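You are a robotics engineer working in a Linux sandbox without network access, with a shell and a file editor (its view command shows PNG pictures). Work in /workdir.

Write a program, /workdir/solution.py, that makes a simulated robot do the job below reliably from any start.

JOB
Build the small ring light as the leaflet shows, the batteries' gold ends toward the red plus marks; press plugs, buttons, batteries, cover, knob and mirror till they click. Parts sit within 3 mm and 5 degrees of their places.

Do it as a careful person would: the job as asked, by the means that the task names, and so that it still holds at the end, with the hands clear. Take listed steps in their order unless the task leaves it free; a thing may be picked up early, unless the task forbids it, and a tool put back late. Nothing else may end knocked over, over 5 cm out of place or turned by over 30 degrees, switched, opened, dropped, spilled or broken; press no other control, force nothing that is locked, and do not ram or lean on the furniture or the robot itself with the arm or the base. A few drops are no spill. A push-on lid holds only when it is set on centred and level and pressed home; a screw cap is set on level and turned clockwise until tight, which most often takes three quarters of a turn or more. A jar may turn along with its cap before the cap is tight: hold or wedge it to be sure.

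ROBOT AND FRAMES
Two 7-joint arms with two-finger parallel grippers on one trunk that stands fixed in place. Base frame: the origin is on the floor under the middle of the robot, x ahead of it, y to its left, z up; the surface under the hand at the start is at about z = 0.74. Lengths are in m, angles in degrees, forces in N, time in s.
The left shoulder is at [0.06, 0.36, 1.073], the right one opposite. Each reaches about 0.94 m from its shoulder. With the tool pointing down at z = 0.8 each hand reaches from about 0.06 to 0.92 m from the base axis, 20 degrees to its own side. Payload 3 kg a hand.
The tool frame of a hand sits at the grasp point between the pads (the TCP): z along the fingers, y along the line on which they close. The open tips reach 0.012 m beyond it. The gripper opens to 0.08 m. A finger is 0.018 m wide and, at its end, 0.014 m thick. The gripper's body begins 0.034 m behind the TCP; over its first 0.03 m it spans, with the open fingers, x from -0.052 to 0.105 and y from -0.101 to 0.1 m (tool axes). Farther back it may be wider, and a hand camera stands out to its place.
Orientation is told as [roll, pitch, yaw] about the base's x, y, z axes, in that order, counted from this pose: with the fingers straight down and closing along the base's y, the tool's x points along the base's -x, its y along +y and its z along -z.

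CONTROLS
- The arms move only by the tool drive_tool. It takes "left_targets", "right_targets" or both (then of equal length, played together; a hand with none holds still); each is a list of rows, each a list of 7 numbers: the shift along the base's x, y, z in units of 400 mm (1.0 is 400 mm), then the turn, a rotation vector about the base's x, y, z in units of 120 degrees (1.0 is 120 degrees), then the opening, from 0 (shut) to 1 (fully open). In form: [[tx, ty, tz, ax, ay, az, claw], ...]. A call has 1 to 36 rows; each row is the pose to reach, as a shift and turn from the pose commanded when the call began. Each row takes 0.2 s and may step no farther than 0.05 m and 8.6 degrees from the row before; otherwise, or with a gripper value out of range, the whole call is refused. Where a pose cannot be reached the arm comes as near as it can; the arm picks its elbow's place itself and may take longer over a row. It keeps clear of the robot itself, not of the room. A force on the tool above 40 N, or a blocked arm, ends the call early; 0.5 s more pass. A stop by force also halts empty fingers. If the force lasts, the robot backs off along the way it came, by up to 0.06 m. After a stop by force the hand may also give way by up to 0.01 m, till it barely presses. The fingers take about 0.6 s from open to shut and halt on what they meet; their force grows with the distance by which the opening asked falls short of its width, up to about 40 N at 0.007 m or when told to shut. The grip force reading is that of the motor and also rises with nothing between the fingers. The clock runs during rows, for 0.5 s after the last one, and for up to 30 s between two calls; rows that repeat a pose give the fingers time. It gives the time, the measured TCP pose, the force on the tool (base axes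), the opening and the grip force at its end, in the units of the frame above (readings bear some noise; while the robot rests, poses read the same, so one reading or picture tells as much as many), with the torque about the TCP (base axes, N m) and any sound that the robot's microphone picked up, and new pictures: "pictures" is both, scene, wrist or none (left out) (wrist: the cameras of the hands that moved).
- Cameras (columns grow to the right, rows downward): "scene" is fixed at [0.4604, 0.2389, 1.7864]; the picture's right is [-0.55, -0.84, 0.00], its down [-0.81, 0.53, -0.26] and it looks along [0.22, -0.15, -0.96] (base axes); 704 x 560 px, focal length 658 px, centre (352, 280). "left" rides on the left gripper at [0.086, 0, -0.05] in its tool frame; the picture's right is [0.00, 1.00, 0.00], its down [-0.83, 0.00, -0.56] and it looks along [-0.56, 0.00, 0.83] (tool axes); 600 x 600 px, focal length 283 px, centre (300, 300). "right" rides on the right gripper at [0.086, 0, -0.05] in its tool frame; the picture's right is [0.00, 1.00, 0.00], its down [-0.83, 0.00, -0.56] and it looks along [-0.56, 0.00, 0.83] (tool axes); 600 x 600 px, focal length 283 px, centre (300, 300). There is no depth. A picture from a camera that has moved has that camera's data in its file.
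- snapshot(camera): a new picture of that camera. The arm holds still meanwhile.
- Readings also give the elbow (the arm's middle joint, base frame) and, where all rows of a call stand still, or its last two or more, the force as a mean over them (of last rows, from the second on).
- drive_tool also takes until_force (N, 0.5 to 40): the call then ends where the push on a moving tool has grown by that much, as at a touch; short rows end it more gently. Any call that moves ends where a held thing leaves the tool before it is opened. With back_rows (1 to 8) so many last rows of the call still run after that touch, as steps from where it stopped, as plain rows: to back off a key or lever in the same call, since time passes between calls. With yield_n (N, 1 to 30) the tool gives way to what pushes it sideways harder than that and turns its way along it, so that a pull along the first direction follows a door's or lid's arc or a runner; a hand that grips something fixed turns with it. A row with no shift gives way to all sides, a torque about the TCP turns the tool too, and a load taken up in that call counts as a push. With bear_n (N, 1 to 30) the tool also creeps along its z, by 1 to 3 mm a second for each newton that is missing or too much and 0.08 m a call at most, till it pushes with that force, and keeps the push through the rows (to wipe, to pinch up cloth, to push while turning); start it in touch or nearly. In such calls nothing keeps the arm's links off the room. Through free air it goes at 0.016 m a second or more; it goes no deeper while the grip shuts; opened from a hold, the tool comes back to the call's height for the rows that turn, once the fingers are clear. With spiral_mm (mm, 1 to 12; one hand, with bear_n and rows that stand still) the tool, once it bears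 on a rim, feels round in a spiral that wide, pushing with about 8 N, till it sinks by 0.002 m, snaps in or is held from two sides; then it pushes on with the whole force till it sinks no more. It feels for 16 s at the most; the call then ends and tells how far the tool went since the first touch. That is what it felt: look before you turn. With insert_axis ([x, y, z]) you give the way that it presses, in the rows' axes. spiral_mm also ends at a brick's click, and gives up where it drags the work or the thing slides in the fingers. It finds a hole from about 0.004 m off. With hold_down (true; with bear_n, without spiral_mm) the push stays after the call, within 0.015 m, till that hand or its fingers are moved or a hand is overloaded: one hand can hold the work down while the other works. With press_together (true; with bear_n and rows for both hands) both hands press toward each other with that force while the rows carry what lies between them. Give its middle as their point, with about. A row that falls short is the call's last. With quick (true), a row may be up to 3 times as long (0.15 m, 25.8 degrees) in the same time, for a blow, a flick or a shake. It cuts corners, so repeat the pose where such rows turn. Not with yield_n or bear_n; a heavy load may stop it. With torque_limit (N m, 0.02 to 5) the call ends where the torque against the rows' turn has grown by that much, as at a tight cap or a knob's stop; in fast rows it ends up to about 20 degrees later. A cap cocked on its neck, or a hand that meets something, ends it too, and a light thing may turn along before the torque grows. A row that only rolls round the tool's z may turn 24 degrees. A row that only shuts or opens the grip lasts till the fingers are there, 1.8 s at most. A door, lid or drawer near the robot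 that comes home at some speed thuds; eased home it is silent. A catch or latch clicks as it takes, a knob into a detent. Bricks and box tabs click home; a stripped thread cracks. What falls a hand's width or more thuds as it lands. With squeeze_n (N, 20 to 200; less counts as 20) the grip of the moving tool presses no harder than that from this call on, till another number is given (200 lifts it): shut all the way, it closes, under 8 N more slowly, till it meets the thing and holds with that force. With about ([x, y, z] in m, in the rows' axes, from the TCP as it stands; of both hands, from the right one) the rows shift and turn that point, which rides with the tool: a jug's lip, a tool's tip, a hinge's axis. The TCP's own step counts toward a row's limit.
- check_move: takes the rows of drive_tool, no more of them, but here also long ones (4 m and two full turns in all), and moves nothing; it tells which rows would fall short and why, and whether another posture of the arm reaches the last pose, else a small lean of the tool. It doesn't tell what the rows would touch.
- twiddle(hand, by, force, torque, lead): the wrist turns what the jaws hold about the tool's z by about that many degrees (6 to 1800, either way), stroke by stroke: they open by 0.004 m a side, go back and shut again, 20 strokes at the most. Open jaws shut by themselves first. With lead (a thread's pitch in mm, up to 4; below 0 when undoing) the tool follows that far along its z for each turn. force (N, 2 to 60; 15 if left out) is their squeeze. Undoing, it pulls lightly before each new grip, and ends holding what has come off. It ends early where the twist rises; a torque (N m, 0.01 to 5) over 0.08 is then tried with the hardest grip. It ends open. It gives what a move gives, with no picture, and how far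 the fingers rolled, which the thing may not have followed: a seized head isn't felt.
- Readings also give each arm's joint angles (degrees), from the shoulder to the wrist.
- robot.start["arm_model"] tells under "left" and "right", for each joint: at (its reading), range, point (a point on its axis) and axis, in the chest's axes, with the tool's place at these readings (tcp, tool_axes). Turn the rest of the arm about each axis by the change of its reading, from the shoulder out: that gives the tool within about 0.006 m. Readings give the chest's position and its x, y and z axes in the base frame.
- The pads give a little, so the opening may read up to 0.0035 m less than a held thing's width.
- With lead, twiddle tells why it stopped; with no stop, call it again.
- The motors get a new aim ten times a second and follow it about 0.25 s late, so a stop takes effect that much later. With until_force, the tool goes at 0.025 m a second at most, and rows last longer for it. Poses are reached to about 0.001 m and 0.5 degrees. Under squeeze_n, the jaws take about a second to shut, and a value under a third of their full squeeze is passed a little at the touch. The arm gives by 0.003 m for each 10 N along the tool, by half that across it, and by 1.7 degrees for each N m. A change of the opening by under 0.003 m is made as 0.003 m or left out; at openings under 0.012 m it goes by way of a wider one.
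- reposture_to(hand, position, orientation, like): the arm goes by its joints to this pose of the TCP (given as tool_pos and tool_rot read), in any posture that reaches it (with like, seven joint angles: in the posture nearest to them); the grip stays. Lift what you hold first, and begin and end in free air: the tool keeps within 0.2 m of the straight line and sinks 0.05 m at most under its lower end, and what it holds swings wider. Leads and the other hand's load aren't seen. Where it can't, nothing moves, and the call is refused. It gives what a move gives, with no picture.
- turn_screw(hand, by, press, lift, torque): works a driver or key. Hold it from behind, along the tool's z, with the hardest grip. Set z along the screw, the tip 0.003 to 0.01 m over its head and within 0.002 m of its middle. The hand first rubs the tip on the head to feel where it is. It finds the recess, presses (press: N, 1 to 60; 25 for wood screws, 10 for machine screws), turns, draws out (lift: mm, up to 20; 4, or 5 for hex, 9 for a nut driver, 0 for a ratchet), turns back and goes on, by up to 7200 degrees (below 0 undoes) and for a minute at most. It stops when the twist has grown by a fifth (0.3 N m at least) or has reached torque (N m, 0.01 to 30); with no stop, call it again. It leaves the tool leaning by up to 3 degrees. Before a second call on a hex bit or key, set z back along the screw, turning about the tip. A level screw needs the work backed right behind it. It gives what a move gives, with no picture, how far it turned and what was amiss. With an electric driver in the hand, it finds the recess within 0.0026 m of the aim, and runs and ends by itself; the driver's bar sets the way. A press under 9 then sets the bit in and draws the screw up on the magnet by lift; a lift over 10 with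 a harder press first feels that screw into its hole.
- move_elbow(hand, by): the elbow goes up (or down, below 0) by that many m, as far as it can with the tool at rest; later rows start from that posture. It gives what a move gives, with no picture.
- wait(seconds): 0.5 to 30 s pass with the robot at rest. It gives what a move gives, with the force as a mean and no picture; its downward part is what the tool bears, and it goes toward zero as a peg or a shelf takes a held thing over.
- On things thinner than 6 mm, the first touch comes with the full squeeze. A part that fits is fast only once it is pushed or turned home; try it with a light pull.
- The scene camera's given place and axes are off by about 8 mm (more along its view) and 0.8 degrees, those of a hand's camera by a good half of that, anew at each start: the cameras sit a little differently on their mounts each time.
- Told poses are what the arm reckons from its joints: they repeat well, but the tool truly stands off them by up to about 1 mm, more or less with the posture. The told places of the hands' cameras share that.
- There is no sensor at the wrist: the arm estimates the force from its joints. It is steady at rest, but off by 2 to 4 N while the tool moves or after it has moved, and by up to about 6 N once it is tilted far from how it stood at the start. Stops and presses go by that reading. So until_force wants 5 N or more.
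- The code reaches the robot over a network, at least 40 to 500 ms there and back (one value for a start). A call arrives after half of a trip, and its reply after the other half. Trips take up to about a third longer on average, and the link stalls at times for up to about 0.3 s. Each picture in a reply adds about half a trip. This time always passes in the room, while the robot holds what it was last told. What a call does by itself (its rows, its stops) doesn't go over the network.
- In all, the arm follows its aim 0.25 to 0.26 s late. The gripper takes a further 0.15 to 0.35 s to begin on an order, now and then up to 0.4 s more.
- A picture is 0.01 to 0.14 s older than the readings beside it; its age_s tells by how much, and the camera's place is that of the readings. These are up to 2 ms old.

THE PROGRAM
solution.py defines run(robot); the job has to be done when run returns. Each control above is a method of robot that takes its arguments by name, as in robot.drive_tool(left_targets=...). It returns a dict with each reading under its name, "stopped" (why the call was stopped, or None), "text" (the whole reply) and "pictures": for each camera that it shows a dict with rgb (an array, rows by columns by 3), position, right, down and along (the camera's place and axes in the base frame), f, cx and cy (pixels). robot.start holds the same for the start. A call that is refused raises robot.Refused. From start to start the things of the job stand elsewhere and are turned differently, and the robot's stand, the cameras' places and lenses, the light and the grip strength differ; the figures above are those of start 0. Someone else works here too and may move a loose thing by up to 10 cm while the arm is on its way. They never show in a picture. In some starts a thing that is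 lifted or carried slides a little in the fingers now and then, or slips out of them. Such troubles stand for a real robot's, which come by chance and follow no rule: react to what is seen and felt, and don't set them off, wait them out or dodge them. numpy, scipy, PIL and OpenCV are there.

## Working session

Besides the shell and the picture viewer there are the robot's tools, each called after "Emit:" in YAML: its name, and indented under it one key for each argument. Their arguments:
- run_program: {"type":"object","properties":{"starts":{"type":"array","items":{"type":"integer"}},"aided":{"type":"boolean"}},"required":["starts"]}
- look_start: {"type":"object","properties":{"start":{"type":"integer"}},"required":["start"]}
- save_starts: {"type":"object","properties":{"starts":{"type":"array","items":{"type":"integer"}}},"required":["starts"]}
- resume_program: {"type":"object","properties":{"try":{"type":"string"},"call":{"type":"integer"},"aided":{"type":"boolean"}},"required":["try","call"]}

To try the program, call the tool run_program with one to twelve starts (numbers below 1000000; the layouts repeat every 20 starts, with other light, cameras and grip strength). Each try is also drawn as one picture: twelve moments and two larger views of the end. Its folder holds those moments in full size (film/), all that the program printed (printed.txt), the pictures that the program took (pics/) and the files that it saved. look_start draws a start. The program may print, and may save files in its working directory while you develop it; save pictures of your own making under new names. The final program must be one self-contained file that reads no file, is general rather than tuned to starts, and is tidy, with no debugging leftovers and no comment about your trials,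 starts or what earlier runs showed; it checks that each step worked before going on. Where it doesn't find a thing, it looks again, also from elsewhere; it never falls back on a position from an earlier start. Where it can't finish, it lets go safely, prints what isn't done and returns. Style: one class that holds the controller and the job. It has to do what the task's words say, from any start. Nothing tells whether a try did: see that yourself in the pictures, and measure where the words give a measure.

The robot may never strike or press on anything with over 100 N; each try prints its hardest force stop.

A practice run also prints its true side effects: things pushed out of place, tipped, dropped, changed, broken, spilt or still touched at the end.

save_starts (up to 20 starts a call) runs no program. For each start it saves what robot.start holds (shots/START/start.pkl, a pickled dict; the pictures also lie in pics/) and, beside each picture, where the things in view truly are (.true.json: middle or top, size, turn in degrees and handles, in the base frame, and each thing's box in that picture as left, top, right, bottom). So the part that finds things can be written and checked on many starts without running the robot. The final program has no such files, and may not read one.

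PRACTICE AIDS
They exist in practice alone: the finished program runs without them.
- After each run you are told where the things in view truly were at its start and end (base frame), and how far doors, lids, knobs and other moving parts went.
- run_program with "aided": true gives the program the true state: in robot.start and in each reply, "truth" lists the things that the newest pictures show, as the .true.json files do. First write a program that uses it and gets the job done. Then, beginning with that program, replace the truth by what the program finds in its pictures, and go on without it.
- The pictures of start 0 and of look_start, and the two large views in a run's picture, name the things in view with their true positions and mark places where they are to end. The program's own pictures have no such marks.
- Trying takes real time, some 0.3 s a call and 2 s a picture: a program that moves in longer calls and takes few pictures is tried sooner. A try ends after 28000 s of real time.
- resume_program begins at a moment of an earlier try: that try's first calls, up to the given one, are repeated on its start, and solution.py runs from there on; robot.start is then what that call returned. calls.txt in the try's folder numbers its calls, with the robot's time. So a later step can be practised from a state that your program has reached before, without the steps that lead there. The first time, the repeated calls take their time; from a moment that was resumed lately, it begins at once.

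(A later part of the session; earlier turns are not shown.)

```bash
cd /workdir; cat src/p2_see.py src/p3_find.py
```

```text
def round_the_ring(first, height):
    return [pose(yaw=first + turn) @ pose(66, 0, height) for turn in (0, 120, 240)]


def facts(colours, low, high, period, grip, gap, release, seats=(), turn=360, snug=0, stand=0):
    """What is known about a kind of thing.

    colours, low, high: the colours of its outline, and the heights of its near and far edges
    period: the turn after which it looks the same, 0 if it is round
    grip: the hand's frame while it holds the thing; gap: the opening that is read then
    release: the opening that lets it go in its seat
    seats: its places on the housing; turn: the step between the ways it may be put there
    snug: the depth over which it has to be pressed till it clicks
    stand: the height of its rest on the tray
    """
    return Record(**locals())


PARTS = {  # in the order of the leaflet
    "board": facts(["green"], 0, 3, 360, pose(z=16.5), 15, 22, round_the_ring(60, 4.8), stand=8),
    "plug": facts(["red"], 1.6, 8.6, 0, pose(z=15.5), 15.8, 22.5, round_the_ring(0, 7.2), 180, 8.5),
    "diffuser": facts(["white"], 0, 12.6, 360, pose(z=18.5, yaw=90), 24.8, 33, round_the_ring(60, 7.1)),
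    "button": facts(["tan"], 0, 9, 0, pose(z=15.3), 21.1, 29, round_the_ring(0, 20.9), 30, 1.5),
    "battery": facts(["gold", "blue"], 4.4, 10, 360, pose(z=17, yaw=90), 13.2, 18.5,
                     [pose(-103, 0, 9.6), pose(-121, 0, 9.6)], snug=6, stand=3.7),
    "mirror": facts(["tan"], 0, 9.5, 0, pose(z=15.2), 49.1, 57, [pose(0, 0, 11.3)], 30, 2),
    "knob": facts(["pink"], 0, 12.5, 0, pose(z=17), 20.2, 28, [pose(-156, 0, 10)], 180, 1.5),
    "cover": facts(["grey"], 0, 8.5, 180, pose(z=14.8), 63.3, 73, [pose(-112, 0, 19)], 180, 2.5),
}
THINGS = dict(PARTS, housing=facts(["black"], 1, 9, 360, pose(66, 0, 14.8, 90), 34.3, 44))
SHAPES = dict(part_shapes(), housing=housing_shape())

# For each colour, the mix of red, green and blue that drops when one steps off it.
CONTRAST = {"black": (-1, -1, -1), "pad": (-1, -1, -1), "hole": (-1, -1, -1), "steel": (1, 1, 1),
            "white": (1, 1, 1), "green": (-1, 1, 0), "yellow": (1, 0, 0), "red": (1, -1, 0),
            "pink": (1, -1, 0), "tan": (1, -1, 0), "glass": (-1, 1, 0), "gold": (1, 0, -1),
            "blue": (-1, 0, 1), "grey": (0, 0, 0), "shade": (0, 0, 0)}

# For each colour, the least and the most of log(red/green), log(blue/green) and log(brightness),
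# all against the table top.
TINTS = {"black": ((-2, -2, -6), (2, 2, -1.3)), "green": ((-3, -3, -3), (-0.45, -0.15, 1)),
         "red": ((0.7, -3, -3), (4, 0.05, 1)), "pink": ((0.3, 0.08, -2), (0.95, 0.4, 1)),
         "tan": ((0.1, -0.6, -1.5), (0.5, -0.1, 0.3)), "gold": ((0, -4, -2), (0.6, -0.55, 1)),
         "blue": ((-3, 0.3, -2.5), (0.1, 3, 1)), "grey": ((-0.1, -0.05, -1.3), (0.05, 0.12, 0)),
         "white": ((-0.11, -0.08, -0.9), (0.04, 0.1, 1)), "tray": ((-0.3, -0.1, -1.2), (-0.15, 0.05, 0.3)),
         "rim": ((-1, -0.5, -3), (-0.13, 0.05, 0.3)),
         "table": ((-0.05, -0.08, -1.1), (0.07, 0.06, 0.4))}

# The camera on a hand. A hand's frame is level when its fingers point down; they close along y.
LENS = np.eye(4)
LENS[:3] = [[0, 0.8274, 0.5616, -86], [1, 0, 0, 0], [0, 0.5616, -0.8274, 50]]
GAMMA = 2.2
BODY = np.array([(x, y, 34) for x in np.linspace(-105, 52, 12) for y in np.linspace(-101, 101, 15)])

SIDES = {"left": 1, "right": -1}
SHOULDERS = {hand: np.array([60, 360 * side, 1073]) for hand, side in SIDES.items()}
PARKED = {hand: pose(400, 400 * side, 1020, -30 * side) for hand, side in SIDES.items()}
TABLE, TRAY_FLOOR, TRAY_RIM, LEAFLET_SLOPE = 740, 3.6, 14, 3
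HOUSING_TOP = 29  # a part that is this high above the table touches nothing on the housing
MARGIN = 9  # how much wider than a part the fingers open to take it
PATIENCE = 16  # how many steps may pass without a seat being filled
CARRY = 62  # the height above the table at which a hand travels
REACH = 780  # how far from its shoulder a level hand works well

# Charts of the table are arrays with one entry for each point of this grid.
CELL = 2
GRID = np.stack(np.mgrid[200:1200:CELL, -800:800:CELL], -1).astype(float)


def likeness(tint, colour):
    least, most = np.array(TINTS[colour], np.float32)
    excess = np.maximum(np.maximum(least - tint[..., :3], tint[..., :3] - most), 0) / (0.04, 0.04, 0.2)
    return np.exp(-(excess ** 2).sum(-1)).astype(np.float32)


def cells(points):
    index = np.round((points[..., :2] - GRID[0, 0]) / CELL).astype(int)
    return tuple(np.clip(index[..., i], 0, GRID.shape[i] - 1) for i in (0, 1))


def stamp(chart, points, value):
    """Fills the convex hull of some points on a chart of the table."""
    cv2.fillConvexPoly(chart, cv2.convexHull(np.transpose(cells(points)[::-1]).astype(np.int32)), value)


def depth_in(mask):
    """How far each point of a chart lies inside a mask."""
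    return cv2.distanceTransform(mask.astype(np.uint8), cv2.DIST_L2, 5) * CELL


def wide_part(mask, width):
    """What is left of a mask without the bits that are narrower along y than a width."""
    return cv2.morphologyEx(mask.astype(np.uint8), cv2.MORPH_OPEN, np.ones((1, width // CELL | 1))) > 0


def corners_of(shape):
    return np.concatenate([piece for _, piece in shape])


def finger_points(gap):
    """Points on the underside of the fingers, in the hand's frame."""
    return np.array([(x, side * (gap / 2 + y), -12) for side in (1, -1) for x in (-9, -3, 3, 9)
                     for y in (0, 3, 6, 9, 11.5, 14)])


def bearing(hand, point):
    x, y = point[:2] - SHOULDERS[hand][:2]
    return np.degrees(np.arctan2(y, x))


def coordinates(hand, frame):
    """A hand's frame as six numbers, the yaw counted within the range of the wrist."""
    yaw, pitch, roll = Rotation.from_matrix(frame[:3, :3]).as_euler("ZYX", degrees=True)
    middle = bearing(hand, frame[:3, 3]) - 45 * SIDES[hand]
    return np.r_[frame[:3, 3], middle + wrapped(yaw - middle), pitch, roll]


def path(hand, start, goal):
    """Frames that lead along a straight line, in steps that the arm takes as rows."""
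    first, last = coordinates(hand, start), coordinates(hand, goal)
    steps = int(max(np.linalg.norm((last - first)[:3]) / 45, abs(last - first)[3:].sum() / 7.5)) + 1
    return [pose(*numbers) for numbers in np.linspace(first, last, steps + 1)[1:]]


def at_height(frame, height):
    return pose(z=height - frame[2, 3]) @ frame


class RingLightBuilder:
    """Drives the robot and does the job. A step that goes amiss raises RuntimeError and is tried anew."""

    def __init__(self, robot):
        self.robot, self.reply = robot, robot.start
        self.aim = {hand: self.measured(hand) for hand in SIDES}
        self.opening = {hand: self.gap(hand) for hand in SIDES}
        self.mount = {"left": LENS, "right": LENS, "above": pose(roll=180)}
        self.white = {}
        self.table = TABLE
        self.ground = np.full(GRID.shape[:2], -1, np.float32)  # the height of free, flat ground, else -1
        self.fixed = np.zeros(GRID.shape[:2], np.float32)  # the height of tray rims and of the leaflet
        self.housing = None
        self.surveyed = False
        self.seats = [Record(kind=kind, pose=seat, filled=False) for kind in PARTS for seat in PARTS[kind].seats]
        self.loose = []
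        self.held = None
        self.last_seen = {}
        self.failed_grasps = []

    # ---------------------------------------------------------------- matching shapes to pictures

    def make_view(self, hand, reply):
        picture = reply["pictures"][hand]
        u, _, v = np.linalg.svd(np.transpose([picture["right"], picture["down"], picture["along"]]))
        tool = np.eye(4)
        tool[:3, :3] = u @ v @ LENS[:3, :3].T
        tool[:3, 3] = np.multiply(reply[hand + "_tool_pos"], 1000)
        rgb = np.asarray(picture["rgb"], np.float32)
        return Record(hand=hand, tool=tool, gap=reply[hand + "_finger_gap"] * 1000, f=picture["f"],
                      centre=np.array([picture["cx"], picture["cy"]]) - 0.5,
                      rgb=cv2.GaussianBlur(rgb, (0, 0), 0.6),
                      light=cv2.GaussianBlur((rgb / 255) ** GAMMA, (0, 0), 0.6))

    def project(self, view, points):
        """Pixels and depths of points."""
        camera = view.tool @ self.mount[view.hand]
        local = (points - camera[:3, 3]) @ camera[:3, :3]
        depth = local[..., 2]
        return local[..., :2] / np.maximum(depth, 1)[..., None] * view.f + view.centre, depth

    def outline(self, view, shape, frame, hiders):
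        """Points on the visible colour borders of a shape, with their pixels, normals and colours."""
        corners = corners_of(shape)
        pixels, depth = self.project(view, moved(frame, corners))
        size = np.array(view.rgb.shape[1::-1])
        low, high = np.clip(pixels.min(0) - 8, 0, size), np.clip(pixels.max(0) + 8, 0, size)
        labels = np.zeros(((high - low) * 3 + 4).astype(int)[::-1], np.uint8)
        colours = sorted({colour for colour, _ in shape if colour})
        borders = [np.zeros((0, 3), int)]

        def paint(pieces, uv, distance, own):
            first = 0
            for colour, piece in pieces:
                span, first = slice(first, first + len(piece)), first + len(piece)
                if distance[span].min() > 5:
                    hull = cv2.convexHull(uv[span].astype(np.float32), returnPoints=False)[:, 0] + span.start
                    label = colours.index(colour) + 1 if own and colour else 255
                    cv2.fillConvexPoly(labels, np.round((uv[hull] - low) * 48).astype(np.int32), label, 8, 4)
                    if label < 255:
                        borders.append(np.c_[hull, np.roll(hull, -1), np.full(len(hull), label)])

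        paint(shape, pixels, depth, True)
        for pieces, place in hiders:
            paint(pieces, *self.project(view, moved(place, corners_of(pieces))), False)
        a, b, label = np.concatenate(borders).T
        length = np.linalg.norm(pixels[b] - pixels[a], axis=1)
        ends = np.r_[0, np.cumsum(length)]
        along = np.arange(1, ends[-1], 2.0)
        i = np.searchsorted(ends, along) - 1
        a, b, label, share = a[i], b[i], label[i], (along - ends[i]) / length[i]
        tangent = (pixels[b] - pixels[a]) / length[i, None]
        spot, normal = pixels[a] + (pixels[b] - pixels[a]) * share[:, None], tangent[:, ::-1] * (1, -1)

        def beside(offset):
            cell = np.round((spot + normal * offset - low) * 3).astype(int)
            cell = np.clip(cell, 0, np.array(labels.shape[::-1]) - 1)
            return labels[cell[:, 1], cell[:, 0]]

        outside = beside(0.6)
        keep = (((spot > 6) & (spot < size - 7)).all(1) & (beside(-0.6) == label) & (beside(-1.8) == label)
                & (outside != label) & (outside != 255) & (beside(2.5) == outside) & (beside(4) != 255))
        share = (share * depth[a] / (share * depth[a] + (1 - share) * depth[b]))[:, None]
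        points = corners[a] * (1 - share) + corners[b] * share
        colours = np.array(colours)[label - 1]
        keep &= (colours != "black") | (points[:, 2] > 2.5)  # lower edges blend into their own shadow
        return points[keep], spot[keep], normal[keep], colours[keep]

    def match(self, view, shape, frame, hiders, reach):
        """Looks across the shape's outline for the picture's edges, up to reach pixels away."""
        points, spot, normal, colours = self.outline(view, shape, frame, hiders)
        if len(points) == 0:
            return Record(view=view, points=points, pixels=spot, normal=normal, expected=0)
        steps = np.arange(-reach - 2, reach + 2.01, 0.25)
        grid = (spot[:, None] + normal[:, None] * steps[:, None]).astype(np.float32)
        mix = np.array([CONTRAST[colour] for colour in colours], np.float32)
        mix /= np.maximum(np.linalg.norm(mix, axis=1, keepdims=True), 1)

        balance = self.white[view.hand][1] / self.white[view.hand]

        def drop(image, gain):
            profile = cv2.remap(image, grid[..., 0], grid[..., 1], cv2.INTER_CUBIC,
                                borderMode=cv2.BORDER_REPLICATE) * gain
            change = profile[:, :-6] - profile[:, 6:]
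            return np.where(mix.any(1)[:, None], np.einsum("nsc,nc->ns", change, mix),
                            np.linalg.norm(change, axis=2))

        strength = drop(view.rgb, balance)
        sharp = drop(view.light, balance ** GAMMA)
        steps, rows = steps[3:-3], np.arange(len(points))
        best = np.argmax(strength * np.exp(-0.22 * (steps / reach) ** 2) * (abs(steps) <= reach), 1)
        strong = strength[rows, best] > 4
        for _ in range(4):
            best = np.clip(best + np.argmax([sharp[rows, best + k] for k in (-1, 0, 1)], 0) - 1, 1, len(steps) - 2)
        before, peak, after = (sharp[rows, best + k] for k in (-1, 0, 1))
        found = strong & (peak >= before) & (peak >= after)
        offset = steps[best] + 0.125 * (before - after) / np.minimum(before - 2 * peak + after, -1e-9)
        return Record(view=view, points=points[found], pixels=(spot + normal * offset[:, None])[found],
                      normal=normal[found], expected=len(points))

    def misfit(self, match, frame):
        return ((self.project(match.view, moved(frame, match.points))[0] - match.pixels) * match.normal).sum(1)

    @staticmethod
    def solve(errors, guess, spread, scale):
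        """Robust least squares for numbers that are expected to lie within their spread of zero."""
        for _ in range(3):
            error = errors(guess)
            slope = np.stack([(errors(guess + step) - error) * 100 for step in np.eye(len(guess)) / 100], 1)
            weighted = slope.T / (1 + (error / scale) ** 2) / (12 * scale ** 2)
            guess = guess - np.linalg.solve(weighted @ slope + np.diag(spread ** -2),
                                            weighted @ error + guess * spread ** -2)
        return guess

    def shape_of(self, kind):
        """The model of a thing; that of the housing comes with the parts that are in it."""
        shape = list(SHAPES[kind])
        for seat in self.seats:
            if kind == "housing" and seat.filled:
                exact = seat.kind in ("button", "mirror", "knob")
                shape += [(colour if exact else None, moved(seat.pose, piece)) for colour, piece in SHAPES[seat.kind]]
        return shape

    def fit(self, views, kind, frame, spread, reaches, hiders=(), axes=np.eye(3), step=np.zeros(6)):
        """Refines a thing's pose; support is the share of its outline that the pictures confirm."""
        shape = self.shape_of(kind)
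        spread = np.maximum(np.multiply(spread, (1, 1, 1, 1, 1, THINGS[kind].period > 0)), 1e-3)
        for reach in reaches:
            matches = [self.match(view, shape, nudged(frame, step, axes),
                                  [*hiders, (hand_shape(view.gap), view.tool)], reach) for view in views]
            errors = lambda x: np.concatenate([self.misfit(m, nudged(frame, x, axes)) for m in matches])
            step = self.solve(errors, step, spread, reach / 3)
        support = np.sum(abs(errors(step)) < 0.9) / max(sum(m.expected for m in matches), 30)
        return Record(kind=kind, pose=nudged(frame, step, axes), step=step, support=support)

    def refit(self, views, kind, frame, wide, narrow, starts=(np.zeros(6),), **options):
        """Fits a thing that may have shifted; where it clearly has not, its known pose keeps its weight."""
        best = None
        for start in starts:
            trial = self.fit(views, kind, frame, wide, (10, 6, 3.5, 2, 1.5), step=np.array(start, float), **options)
            if best is None or trial.support > best.support + 0.03:
                best = trial
            if best.support > 0.75:
                break
        shifted = abs(best.step) > 2.5 * np.maximum(narrow, (0, 0, 0.6, 1, 1, 0.6))
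        spread = np.where(shifted, wide, narrow)
        return self.fit(views, kind, frame, spread, (3, 2, 1.5), step=best.step * (spread > 0.5), **options)

    def adjust_mount(self, hand, views, housing):
        """Finds how a camera sits on its hand from pictures of the housing and the finger pads."""
        spread, numbers = np.array([8, 8, 8, 1, 1, 1, 20, 20, 2, 1e-3, 1e-3, 5]), np.zeros(12)

        def placed(x):
            self.mount[hand] = nudged(LENS, x[:6])
            return nudged(housing, x[6:])

        def errors(x):
            frame = placed(x)
            return np.concatenate([self.misfit(m, frame) for m in matches]
                                  + [self.misfit(m, m.view.tool) for m in pads])

        for reach in (20, 14, 9, 6, 4, 3, 2, 1.5):
            frame = placed(numbers)
            matches = [self.match(v, SHAPES["housing"], frame, [(hand_shape(v.gap), v.tool)], reach) for v in views]
            pads = [self.match(v, pad_shape(v.gap), v.tool, [], reach) for v in views if reach < 7]
            numbers = self.solve(errors, numbers, spread, reach / 3)
        frame = placed(numbers)
        return frame, min(np.sum(abs(self.misfit(m, frame)) < 0.9) / max(m.expected, 20) for m in matches)

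    # ---------------------------------------------------------------- searching pictures

    def take_white(self, view):
        """Takes the colour of the table top, the brightest of the wide plain surfaces, as white."""
        rgb = view.rgb[::4, ::4].reshape(-1, 3) + 1
        red, blue = np.log(rgb[:, [0, 2]] / rgb[:, [1]]).T
        plain = rgb[(abs(red - 0.08) < 0.12) & (abs(blue + 0.1) < 0.1)]
        self.white[view.hand] = np.median(plain[plain[:, 1] >= np.median(plain[:, 1])], 0)

    def tints(self, view):
        """Returns a function that reads the tint and the roughness of the picture at points in the room."""
        level = np.log((view.rgb + 4) / (self.white[view.hand] + 4)).astype(np.float32)
        rough = np.hypot(*np.gradient(cv2.GaussianBlur(level[..., 1], (0, 0), 0.8)))
        image = np.dstack([level[..., 0] - level[..., 1], level[..., 2] - level[..., 1], level.max(2), rough])
        for _, piece in hand_shape(view.gap):
            hull = cv2.convexHull(self.project(view, moved(view.tool, piece))[0].astype(np.int32))
            cv2.fillConvexPoly(image, hull, (9, 9, 9, 9))

        def read(spots, height):
            points = np.dstack([spots, np.broadcast_to(height, spots.shape[:2])])
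            return cv2.remap(image, self.project(view, points)[0].astype(np.float32), None, cv2.INTER_LINEAR,
                             borderValue=(9, 9, 9, 9))
        return read

    def rim_of(self, kind):
        """Some points on the outline of a thing seen from above, with their directions and colours."""
        view = Record(hand="above", tool=pose(z=1e4), f=2e4, centre=np.array([400, 400]), rgb=np.empty((800, 800)))
        points, _, normal, colours = self.outline(view, SHAPES[kind], np.eye(4), [])
        on_rim = np.isin(colours, THINGS[kind].colours)
        points, normal, colours = points[on_rim], normal[on_rim] * (1, -1), colours[on_rim]
        lever = np.c_[normal, (points[:, 0] * normal[:, 1] - points[:, 1] * normal[:, 0]) * (THINGS[kind].period > 0)]
        weight = np.cumsum(np.sum(lever @ np.linalg.pinv(lever.T @ lever) * lever, 1))  # ends and corners tell most
        chosen = np.searchsorted(weight, (np.arange(64) + 0.5) / 64 * weight[-1])
        return points[chosen], np.degrees(np.arctan2(normal[chosen, 1], normal[chosen, 0])), colours[chosen]

    def guesses(self, view, kind, around, radius):
        """Yields the poses within a square round a point at which a thing's outline shows, best first."""
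        thing, (points, directions, colours), read = THINGS[kind], self.rim_of(kind), self.tints(view)
        half, margin = int(radius / CELL), int(np.linalg.norm(points[:, :2], axis=1).max() / CELL) + 2
        span = slice(-half - margin, half + margin + 1)
        spots = around[:2] + CELL * np.stack(np.mgrid[span, span], -1)
        camera = (view.tool @ self.mount[view.hand])[:3, 3]
        away = spots - camera[:2]
        aside = np.clip(np.hypot(np.linalg.norm(away, axis=2), camera[2] - around[2]) / 150, 1.5, 4)[..., None]
        evidence = {}
        for sector in range(16):
            normal = polar(1, sector * 22.5)
            height = around[2] + np.where(away @ normal > 0, thing.high, thing.low)
            inner, outer = read(spots - aside * normal, height), read(spots + aside * normal, height)
            contrast = np.clip(np.linalg.norm((inner - outer)[..., :3] * (2, 2, 1), axis=2) / 0.2 - 0.2, 0, 1)
            for colour in thing.colours:
                edges = likeness(inner, colour) * contrast * (outer[..., 3] < 1)
                evidence[colour, sector] = cv2.dilate(edges.astype(np.float32), np.ones((3, 3))) * 0.8 + edges * 0.2
        size = 2 * half + 1
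        best, best_yaw = np.zeros((2, size, size), np.float32)
        for yaw in range(0, max(thing.period, 1), 5):
            shifts = np.round(moved(pose(yaw=yaw), points)[:, :2] / CELL).astype(int) + margin
            sectors = np.round((directions + yaw) / 22.5).astype(int) % 16
            score = np.zeros_like(best)
            for (i, j), sector, colour in zip(shifts, sectors, colours):
                score += evidence[colour, sector][i:i + size, j:j + size]
            best_yaw[score > best] = yaw
            best = np.maximum(best, score)
        for _ in range(8):
            i, j = np.unravel_index(np.argmax(best), best.shape)
            if best[i, j] < 0.45 * len(points):
                return
            yield pose(*spots[i + margin, j + margin], around[2], best_yaw[i, j]), best[i, j] / len(points)
            cv2.circle(best, (int(j), int(i)), 7, 0, -1)

    def find(self, view, kind, around, radius, known=()):
        """The things of a kind that a picture shows round a point, apart from known ones; best first."""
        found = []
        for guess, score in self.guesses(view, kind, around, radius):
            if any(self.covers(view, other, guess[:3, 3]) for other in [*known, *found]):
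                continue
            thing = self.fit([view], kind, guess, (4, 4, 3 if kind == "housing" else 0.7, 0, 0, 4), (4, 2.5, 1.5))
            thing.merit = score + thing.support
            if thing.merit > 1.3 and (score > 0.72 or kind == "housing"):
                found.append(thing)
        return sorted(found, key=lambda thing: -thing.merit)

    def covers(self, view, thing, point):
        """Whether a point falls on a thing in a picture."""
        pixel = tuple(self.project(view, point + (0, 0, 3))[0])
        hulls = [cv2.convexHull(self.project(view, moved(thing.pose, piece))[0].astype(np.float32))
                 for _, piece in SHAPES[thing.kind]]
        return any(cv2.pointPolygonTest(hull, pixel, True) > -4 for hull in hulls)

    def note_parts(self, view, kinds, around, radius):
        """Adds the loose parts that a picture shows round a point to those that are known."""
        for kind in kinds:
            missing = len(self.open_seats(kind)) - sum(part.kind == kind for part in self.loose)
            seated = [Record(kind=seat.kind, pose=self.housing @ seat.pose) for seat in self.seats if seat.filled]
            if missing > 0:
                middle = np.r_[around[:2], self.table + TRAY_FLOOR + PARTS[kind].stand]
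                found = self.find(view, kind, middle, radius, self.loose + seated)
                self.loose += [part for part in found if self.fixed[cells(part.pose[:3, 3])] <= TRAY_RIM][:missing]

    def find_trays(self, views):
        """The trays' outlines as rectangles, each from the first of the pictures that shows all of it."""
        trays = []
        for view in views:
            green = depth_in(likeness(self.tints(view)(GRID, self.table + TRAY_RIM), "rim") > 0.5) > 3
            count, labels = cv2.connectedComponents(green.astype(np.uint8))
            for label in np.nonzero(np.bincount(labels.ravel(), green.ravel(), count) > 5000)[0]:
                middle, size, turn = cv2.minAreaRect(GRID[labels == label].astype(np.float32))
                new = all(np.linalg.norm(np.subtract(middle, other[0])) > 150 for other in trays)
                if new and 250 < min(size) and max(size) < 300 and np.linalg.norm(middle - self.housing[:2, 3]) < 500:
                    trays.append((middle, np.add(size, 4), turn))
        return trays

    def chart_table(self, views):
        """Charts the free table top, the trays, and the leaflet that leans behind them."""
        def rectangle(tray, extra):
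            return cv2.boxPoints((tray[0], tray[1] + 2 * extra, tray[2]))

        trays = self.find_trays(views)
        plain, green = np.zeros((2, *GRID.shape[:2]), np.uint8)
        for view in views:
            tint = self.tints(view)(GRID, self.table)
            plain |= depth_in((likeness(tint, "table") > 0.5) & (tint[..., 3] < 0.05)) > 2
            green |= likeness(tint, "tray") > 0.5
        for tray in trays:
            stamp(plain, rectangle(tray, 30), 1)
        stamp(plain, moved(self.housing, np.r_[disc(104, 0, 0), box(-197, 0, -60, 60, 0, 0)]), 1)
        _, labels = cv2.connectedComponents((depth_in(plain) > 10).astype(np.uint8))
        top = depth_in(labels != labels[cells(self.housing[:3, 3])]) <= 10
        beyond = GRID[..., 0] > moved(self.housing, (-46, 0, 0))[0]
        behind = wide_part(~wide_part(~np.maximum.accumulate(beyond & ~top), 30), 80)
        self.fixed = np.cumsum(behind, 0, np.float32) * CELL * LEAFLET_SLOPE
        self.ground = np.where(wide_part(top, 300) & ~behind, 0, -1).astype(np.float32)
        for tray in trays:
            stamp(self.fixed, rectangle(tray, 0), TRAY_RIM)
            stamp(self.fixed, rectangle(tray, -4), TRAY_FLOOR)
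            stamp(self.ground, rectangle(tray, 0), -1)
        self.ground[(self.fixed == np.float32(TRAY_FLOOR)) & (green > 0)] = TRAY_FLOOR
```

```bash
cd /workdir; cat src/p4_move.py
```

```text
    # ---------------------------------------------------------------- moving

    def measured(self, hand):
        return pose(*np.multiply(self.reply[hand + "_tool_pos"], 1000), *self.reply[hand + "_tool_rot"][::-1])

    def gap(self, hand):
        return self.reply[hand + "_finger_gap"] * 1000

    def force(self, hand):
        return np.array(self.reply[hand + "_ft_force"])

    def move(self, hand, goal, opening=None, rest=0, **options):
        """Moves a hand along a straight line and keeps it there for some more rows."""
        if opening is not None:
            self.opening[hand] = min(opening, 80)
        frames = path(hand, self.aim[hand], goal) + [goal] * rest
        while frames:
            start, leg, frames = self.aim[hand], frames[:22], frames[22:]
            rows = [[*(frame - start)[:3, 3] / 400,
                     *Rotation.from_matrix(frame[:3, :3] @ start[:3, :3].T).as_rotvec(degrees=True) / 120,
                     self.opening[hand] / 80] for frame in leg]
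            self.reply = self.robot.drive_tool(**{hand + "_targets": np.array(rows).tolist()}, **options)
            if self.reply["stopped"] or "out of reach" in self.reply["text"]:
                self.aim[hand] = self.measured(hand)
                raise RuntimeError(f"the {hand} hand did not arrive: {self.reply['stopped'] or 'out of reach'}")
            self.aim[hand] = leg[-1]

    def settle(self, hand, goal):
        """Takes out what is left between a hand and its goal."""
        self.aim[hand] = self.measured(hand)
        self.move(hand, goal, rest=1)

    def rise(self, hand):
        if self.aim[hand][2, 3] < self.table + CARRY - 5:
            self.move(hand, at_height(self.aim[hand], self.table + CARRY))

    def park(self, hand):
        if not np.allclose(self.aim[hand], PARKED[hand]):
            self.rise(hand)
            self.sweep(hand, PARKED[hand], 80)

    def sweep(self, hand, goal, opening):
        """Moves through the air, drawing back on the way where the leaflet is near."""
        if min(self.headroom(frame) for frame in path(hand, self.aim[hand], goal)) < 5:
            for via in (self.aim[hand], goal):
                self.move(hand, pose(-70) @ via)
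        self.move(hand, goal, opening, rest=1)

    def travel(self, hand, goal, opening=None):
        """Brings a hand to a place above the things, with the other one out of the way."""
        if self.headroom(goal) < 5:
            raise RuntimeError("the leaflet is in the way")
        for other in SIDES:
            if other != hand:
                self.park(other)
        self.rise(hand)
        self.sweep(hand, goal, opening)

    def look(self, hand):
        self.move(hand, self.aim[hand], pictures="wrist")
        return self.make_view(hand, self.reply)

    def look_at(self, hand, point, height, turn=0):
        """Takes a picture of a point on the table, with the hand at a given height and turned aside."""
        yaw, shoulder = bearing(hand, point) + turn, SHOULDERS[hand][:2]
        arm = point[:2] - polar(0.6 * height - 56, yaw) - shoulder
        spot = shoulder + arm * min(1, (REACH - 10) / np.linalg.norm(arm))
        self.travel(hand, pose(*spot, self.table + height, yaw), None if self.held else 80)
        return self.look(hand)

    def lower(self, hand, goal, start, snug=0, most=5):
        """Feels its way down from a height above the goal; only the last, snug part may take force.

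        Returns whether it clicked, and how far above the goal the hand stopped.
        """
        self.move(hand, pose(z=start + 2) @ goal, rest=1)
        self.settle(hand, pose(z=start) @ goal)
        idle, clicked = self.force(hand), False
        while True:
            push, off = self.force(hand) - idle, (self.measured(hand) - goal)[:3, 3]
            if clicked or off[2] < -2.5 or push[2] > (most if off[2] < snug + 1.5 else 6):
                break
            clicked = "snap" in str(self.reply.get("heard"))
            aside = 0.08 * push[:2] if push[2] > 3 else -0.5 * off[:2]
            down = 3 if push[2] < 2 and off[2] > snug + 5 else 1.5
            self.move(hand, pose(*aside, -down) @ self.aim[hand], rest=1)
        clicked = clicked or "snap" in str(self.reply.get("heard"))
        self.move(hand, at_height(self.aim[hand], self.measured(hand)[2, 3]))
        return clicked, off[2]

    # ---------------------------------------------------------------- planning

    def open_seats(self, kind=None):
        return [seat for seat in self.seats if not seat.filled and kind in (None, seat.kind)]

    def headroom(self, frame):
        """How far the gripper's body stays above the leaflet and the trays."""
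        points = moved(frame, BODY)
        return np.min(points[:, 2] - self.table - self.fixed[cells(points)])

    def heights(self, leaving_out=None):
        """A chart of how high things stand on the table, without the thing at a given pose."""
        things = [thing for thing in [*self.loose, Record(kind="housing", pose=self.housing)]
                  if thing.pose is not leaving_out]
        pieces = [moved(thing.pose, piece) for thing in things for _, piece in self.shape_of(thing.kind)]
        chart = np.zeros_like(self.fixed)
        for piece in sorted(pieces, key=lambda piece: piece[:, 2].max()):
            stamp(chart, piece, piece[:, 2].max() - self.table)
        return np.maximum(chart, self.fixed)

    def finger_room(self, kind, frame):
        """A chart of the distance to whatever is in the way of fingertips that take a thing at a pose."""
        return depth_in(self.heights(frame) < (frame @ THINGS[kind].grip)[2, 3] - 12.5 - self.table)

    def effort(self, hand, frame, gap=0, room=None):
        """How awkward a frame is for a hand; infinite where it can't be there."""
        arm = moved(frame, (0, 0, 207)) - SHOULDERS[hand]
        along = arm @ frame[:3, 2]
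        span = np.hypot(along, np.sqrt(arm @ arm - along ** 2) - 88)
        turn = wrapped(heading(frame) - bearing(hand, frame[:3, 3]) + 45 * SIDES[hand])
        if span > (706 if room is None else 710) or abs(turn) > 155 or self.headroom(frame) < 8:
            return np.inf
        cost = abs(turn - 45 * SIDES[hand]) / 90 + max(span - 690, 0) / 10 + max(-SIDES[hand] * frame[1, 3], 0) / 100
        if room is not None:
            clear = room[cells(moved(frame, finger_points(gap)))]
            cost += max(5 - clear.min(), 0) + 3 * np.sum(clear == 0)
            cost += 25 * sum(np.linalg.norm((frame - other)[:3, 3]) < 8 and abs(frame[:3, 1] @ other[:3, 1]) > 0.95
                             for other in self.failed_grasps)
        return cost

    def way_to_take(self, hand, part, grip, room):
        """The least effort for taking a part with a grip, and the part's pose that goes with it."""
        known = THINGS[part.kind]
        poses = [part.pose @ pose(yaw=turn) for turn in range(0, 360, known.period or 15)]
        return min(((self.effort(hand, lying @ grip, known.gap + 2, room), lying) for lying in poses),
                   key=lambda way: way[0])

    def way_to_seat(self, hand, seat, grip):
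        """The least effort for filling a seat with a grip, and the part's pose on the housing."""
        poses = [seat.pose @ pose(yaw=turn) for turn in range(0, 360, PARTS[seat.kind].turn)]
        return min(((self.effort(hand, self.housing @ seated @ grip), seated) for seated in poses),
                   key=lambda way: way[0])

    @staticmethod
    def grips(kind, makeshift=False):
        """Ways to hold a part. Makeshift ones reach farther, but serve only to bring it nearer."""
        grip = PARTS[kind].grip
        grips = [grip, grip @ pose(yaw=180)] if PARTS[kind].period == 360 else [grip]
        if not makeshift:
            return grips
        if kind == "diffuser":
            return [pose(-66) @ pose(yaw=turn) @ pose(66) @ grip for grip in grips for turn in (22, -22, 45, -45)]
        return [grip @ pose(z=-1) @ pose(pitch=lean) for grip in grips for lean in (-7, -14)]

    def direct_effort(self, part, seat, room):
        return min(self.way_to_take(hand, part, grip, room)[0] + self.way_to_seat(hand, seat, grip)[0]
                   for hand in SIDES for grip in self.grips(part.kind))

    def plan(self, kind):
        """Chooses the next part and its seat, and the hand and the grip to take it with."""
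        seats, parts = self.open_seats(kind), [part for part in self.loose if part.kind == kind]
        rooms = [self.finger_room(kind, part.pose) for part in parts]
        costs = np.minimum([[self.direct_effort(part, seat, room) for seat in seats]
                            for part, room in zip(parts, rooms)], 1000)
        i, j = min(zip(*linear_sum_assignment(costs)), key=lambda pair: pair[1])
        part, seat, plans = parts[i], seats[j], []
        for makeshift in (False, True):
            for hand in SIDES:
                for grip in self.grips(kind, makeshift):
                    cost, lying = self.way_to_take(hand, part, grip, rooms[i])
                    onward = 40 if makeshift else min(self.way_to_seat(hand, seat, grip)[0], 30)
                    plans.append(Record(cost=cost + onward, part=part, seat=seat, hand=hand, grip=grip,
                                        lying=lying, makeshift=makeshift))
        best = min(plans, key=lambda plan: plan.cost)
        if best.cost == np.inf:
            raise RuntimeError(f"no hand reaches the {kind}")
        return best

    def free_spot(self, held):
        """A pose on free ground for the held part, from which a hand can take it on to its seat."""
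        kind = held.seat.kind
        room = depth_in((self.ground >= 0) & (self.heights() < self.ground + 1))
        spots, outline = GRID[::5, ::5][room[::5, ::5] > 12], corners_of(SHAPES[kind])
        outline = np.r_[outline, (outline + np.roll(outline, 1, 0)) / 2, [(0, 0, 0)]]
        stretch = np.max([np.linalg.norm(spots - SHOULDERS[hand][:2], axis=1) for hand in SIDES
                          if hand == held.hand or min(self.way_to_seat(hand, held.seat, grip)[0]
                                                      for grip in self.grips(kind)) < np.inf], 0)
        choices = []
        for yaw in range(0, PARTS[kind].period or 180, 30):
            clear = room[cells(spots[:, None] + moved(pose(yaw=yaw), outline)[:, :2])].min(1)
            penalty = np.maximum(stretch - 700, 0) / 20 + np.maximum(26 - clear, 0) / 3 + stretch / 1000
            choices += [(penalty[i], *spots[i], yaw) for i in np.argsort(np.where(clear > 6, penalty, np.inf))[:8]
                        if clear[i] > 6]
        best, least = None, np.inf
        for penalty, x, y, yaw in choices:
            part = Record(kind=kind, pose=pose(x, y, self.table + self.ground[cells(np.array([x, y]))], yaw))
            cost, lying = self.way_to_take(held.hand, part, held.grip, room)
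            cost += penalty
            if cost < least:
                cost += min(self.direct_effort(part, held.seat, room), 500)
            if cost < least:
                best, least = lying, cost
        if best is None:
            raise RuntimeError(f"there is no free spot for the {kind}")
        return best

    def better_place(self):
        """The shift of the housing that brings its open seats best within reach."""
        shifts = np.mgrid[-200:41:10, -150:151:10].reshape(2, -1).T
        room = depth_in((self.ground == 0) & (self.heights(self.housing) < 1))
        leaflet = depth_in(self.fixed <= TRAY_RIM + 10)
        ring, handle = moved(self.housing, disc(100, 0, 0)), moved(self.housing, corners_of(SHAPES["housing"][:1]))
        outline = np.r_[ring, handle, (handle + np.roll(handle, 1, 0)) / 2][:, :2]
        wanted = np.minimum(room[cells(outline)] - 2, 6)
        cost = np.linalg.norm(shifts, axis=1)
        for share in (0.25, 0.5, 0.75, 1):
            cost[(room[cells(outline + share * shifts[:, None])] < wanted).any(1)] = np.inf
        for seat in self.open_seats():
            spots = (self.housing @ seat.pose)[:2, 3] + shifts
            near = {hand: np.linalg.norm(spots - SHOULDERS[hand][:2], axis=1) < REACH - 5 for hand in SIDES}
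            sources = [part.pose[:2, 3] for part in self.loose if part.kind == seat.kind]
            direct = np.zeros(len(shifts), bool)
            for hand in SIDES:
                direct |= near[hand] & all(np.linalg.norm(source - SHOULDERS[hand][:2]) < REACH + 50 for source in sources)
            cost += 40 * ~direct + 1000 * (~near["left"] & ~near["right"] | (leaflet[cells(spots)] < 108))
        return shifts[np.argmin(cost)]
```

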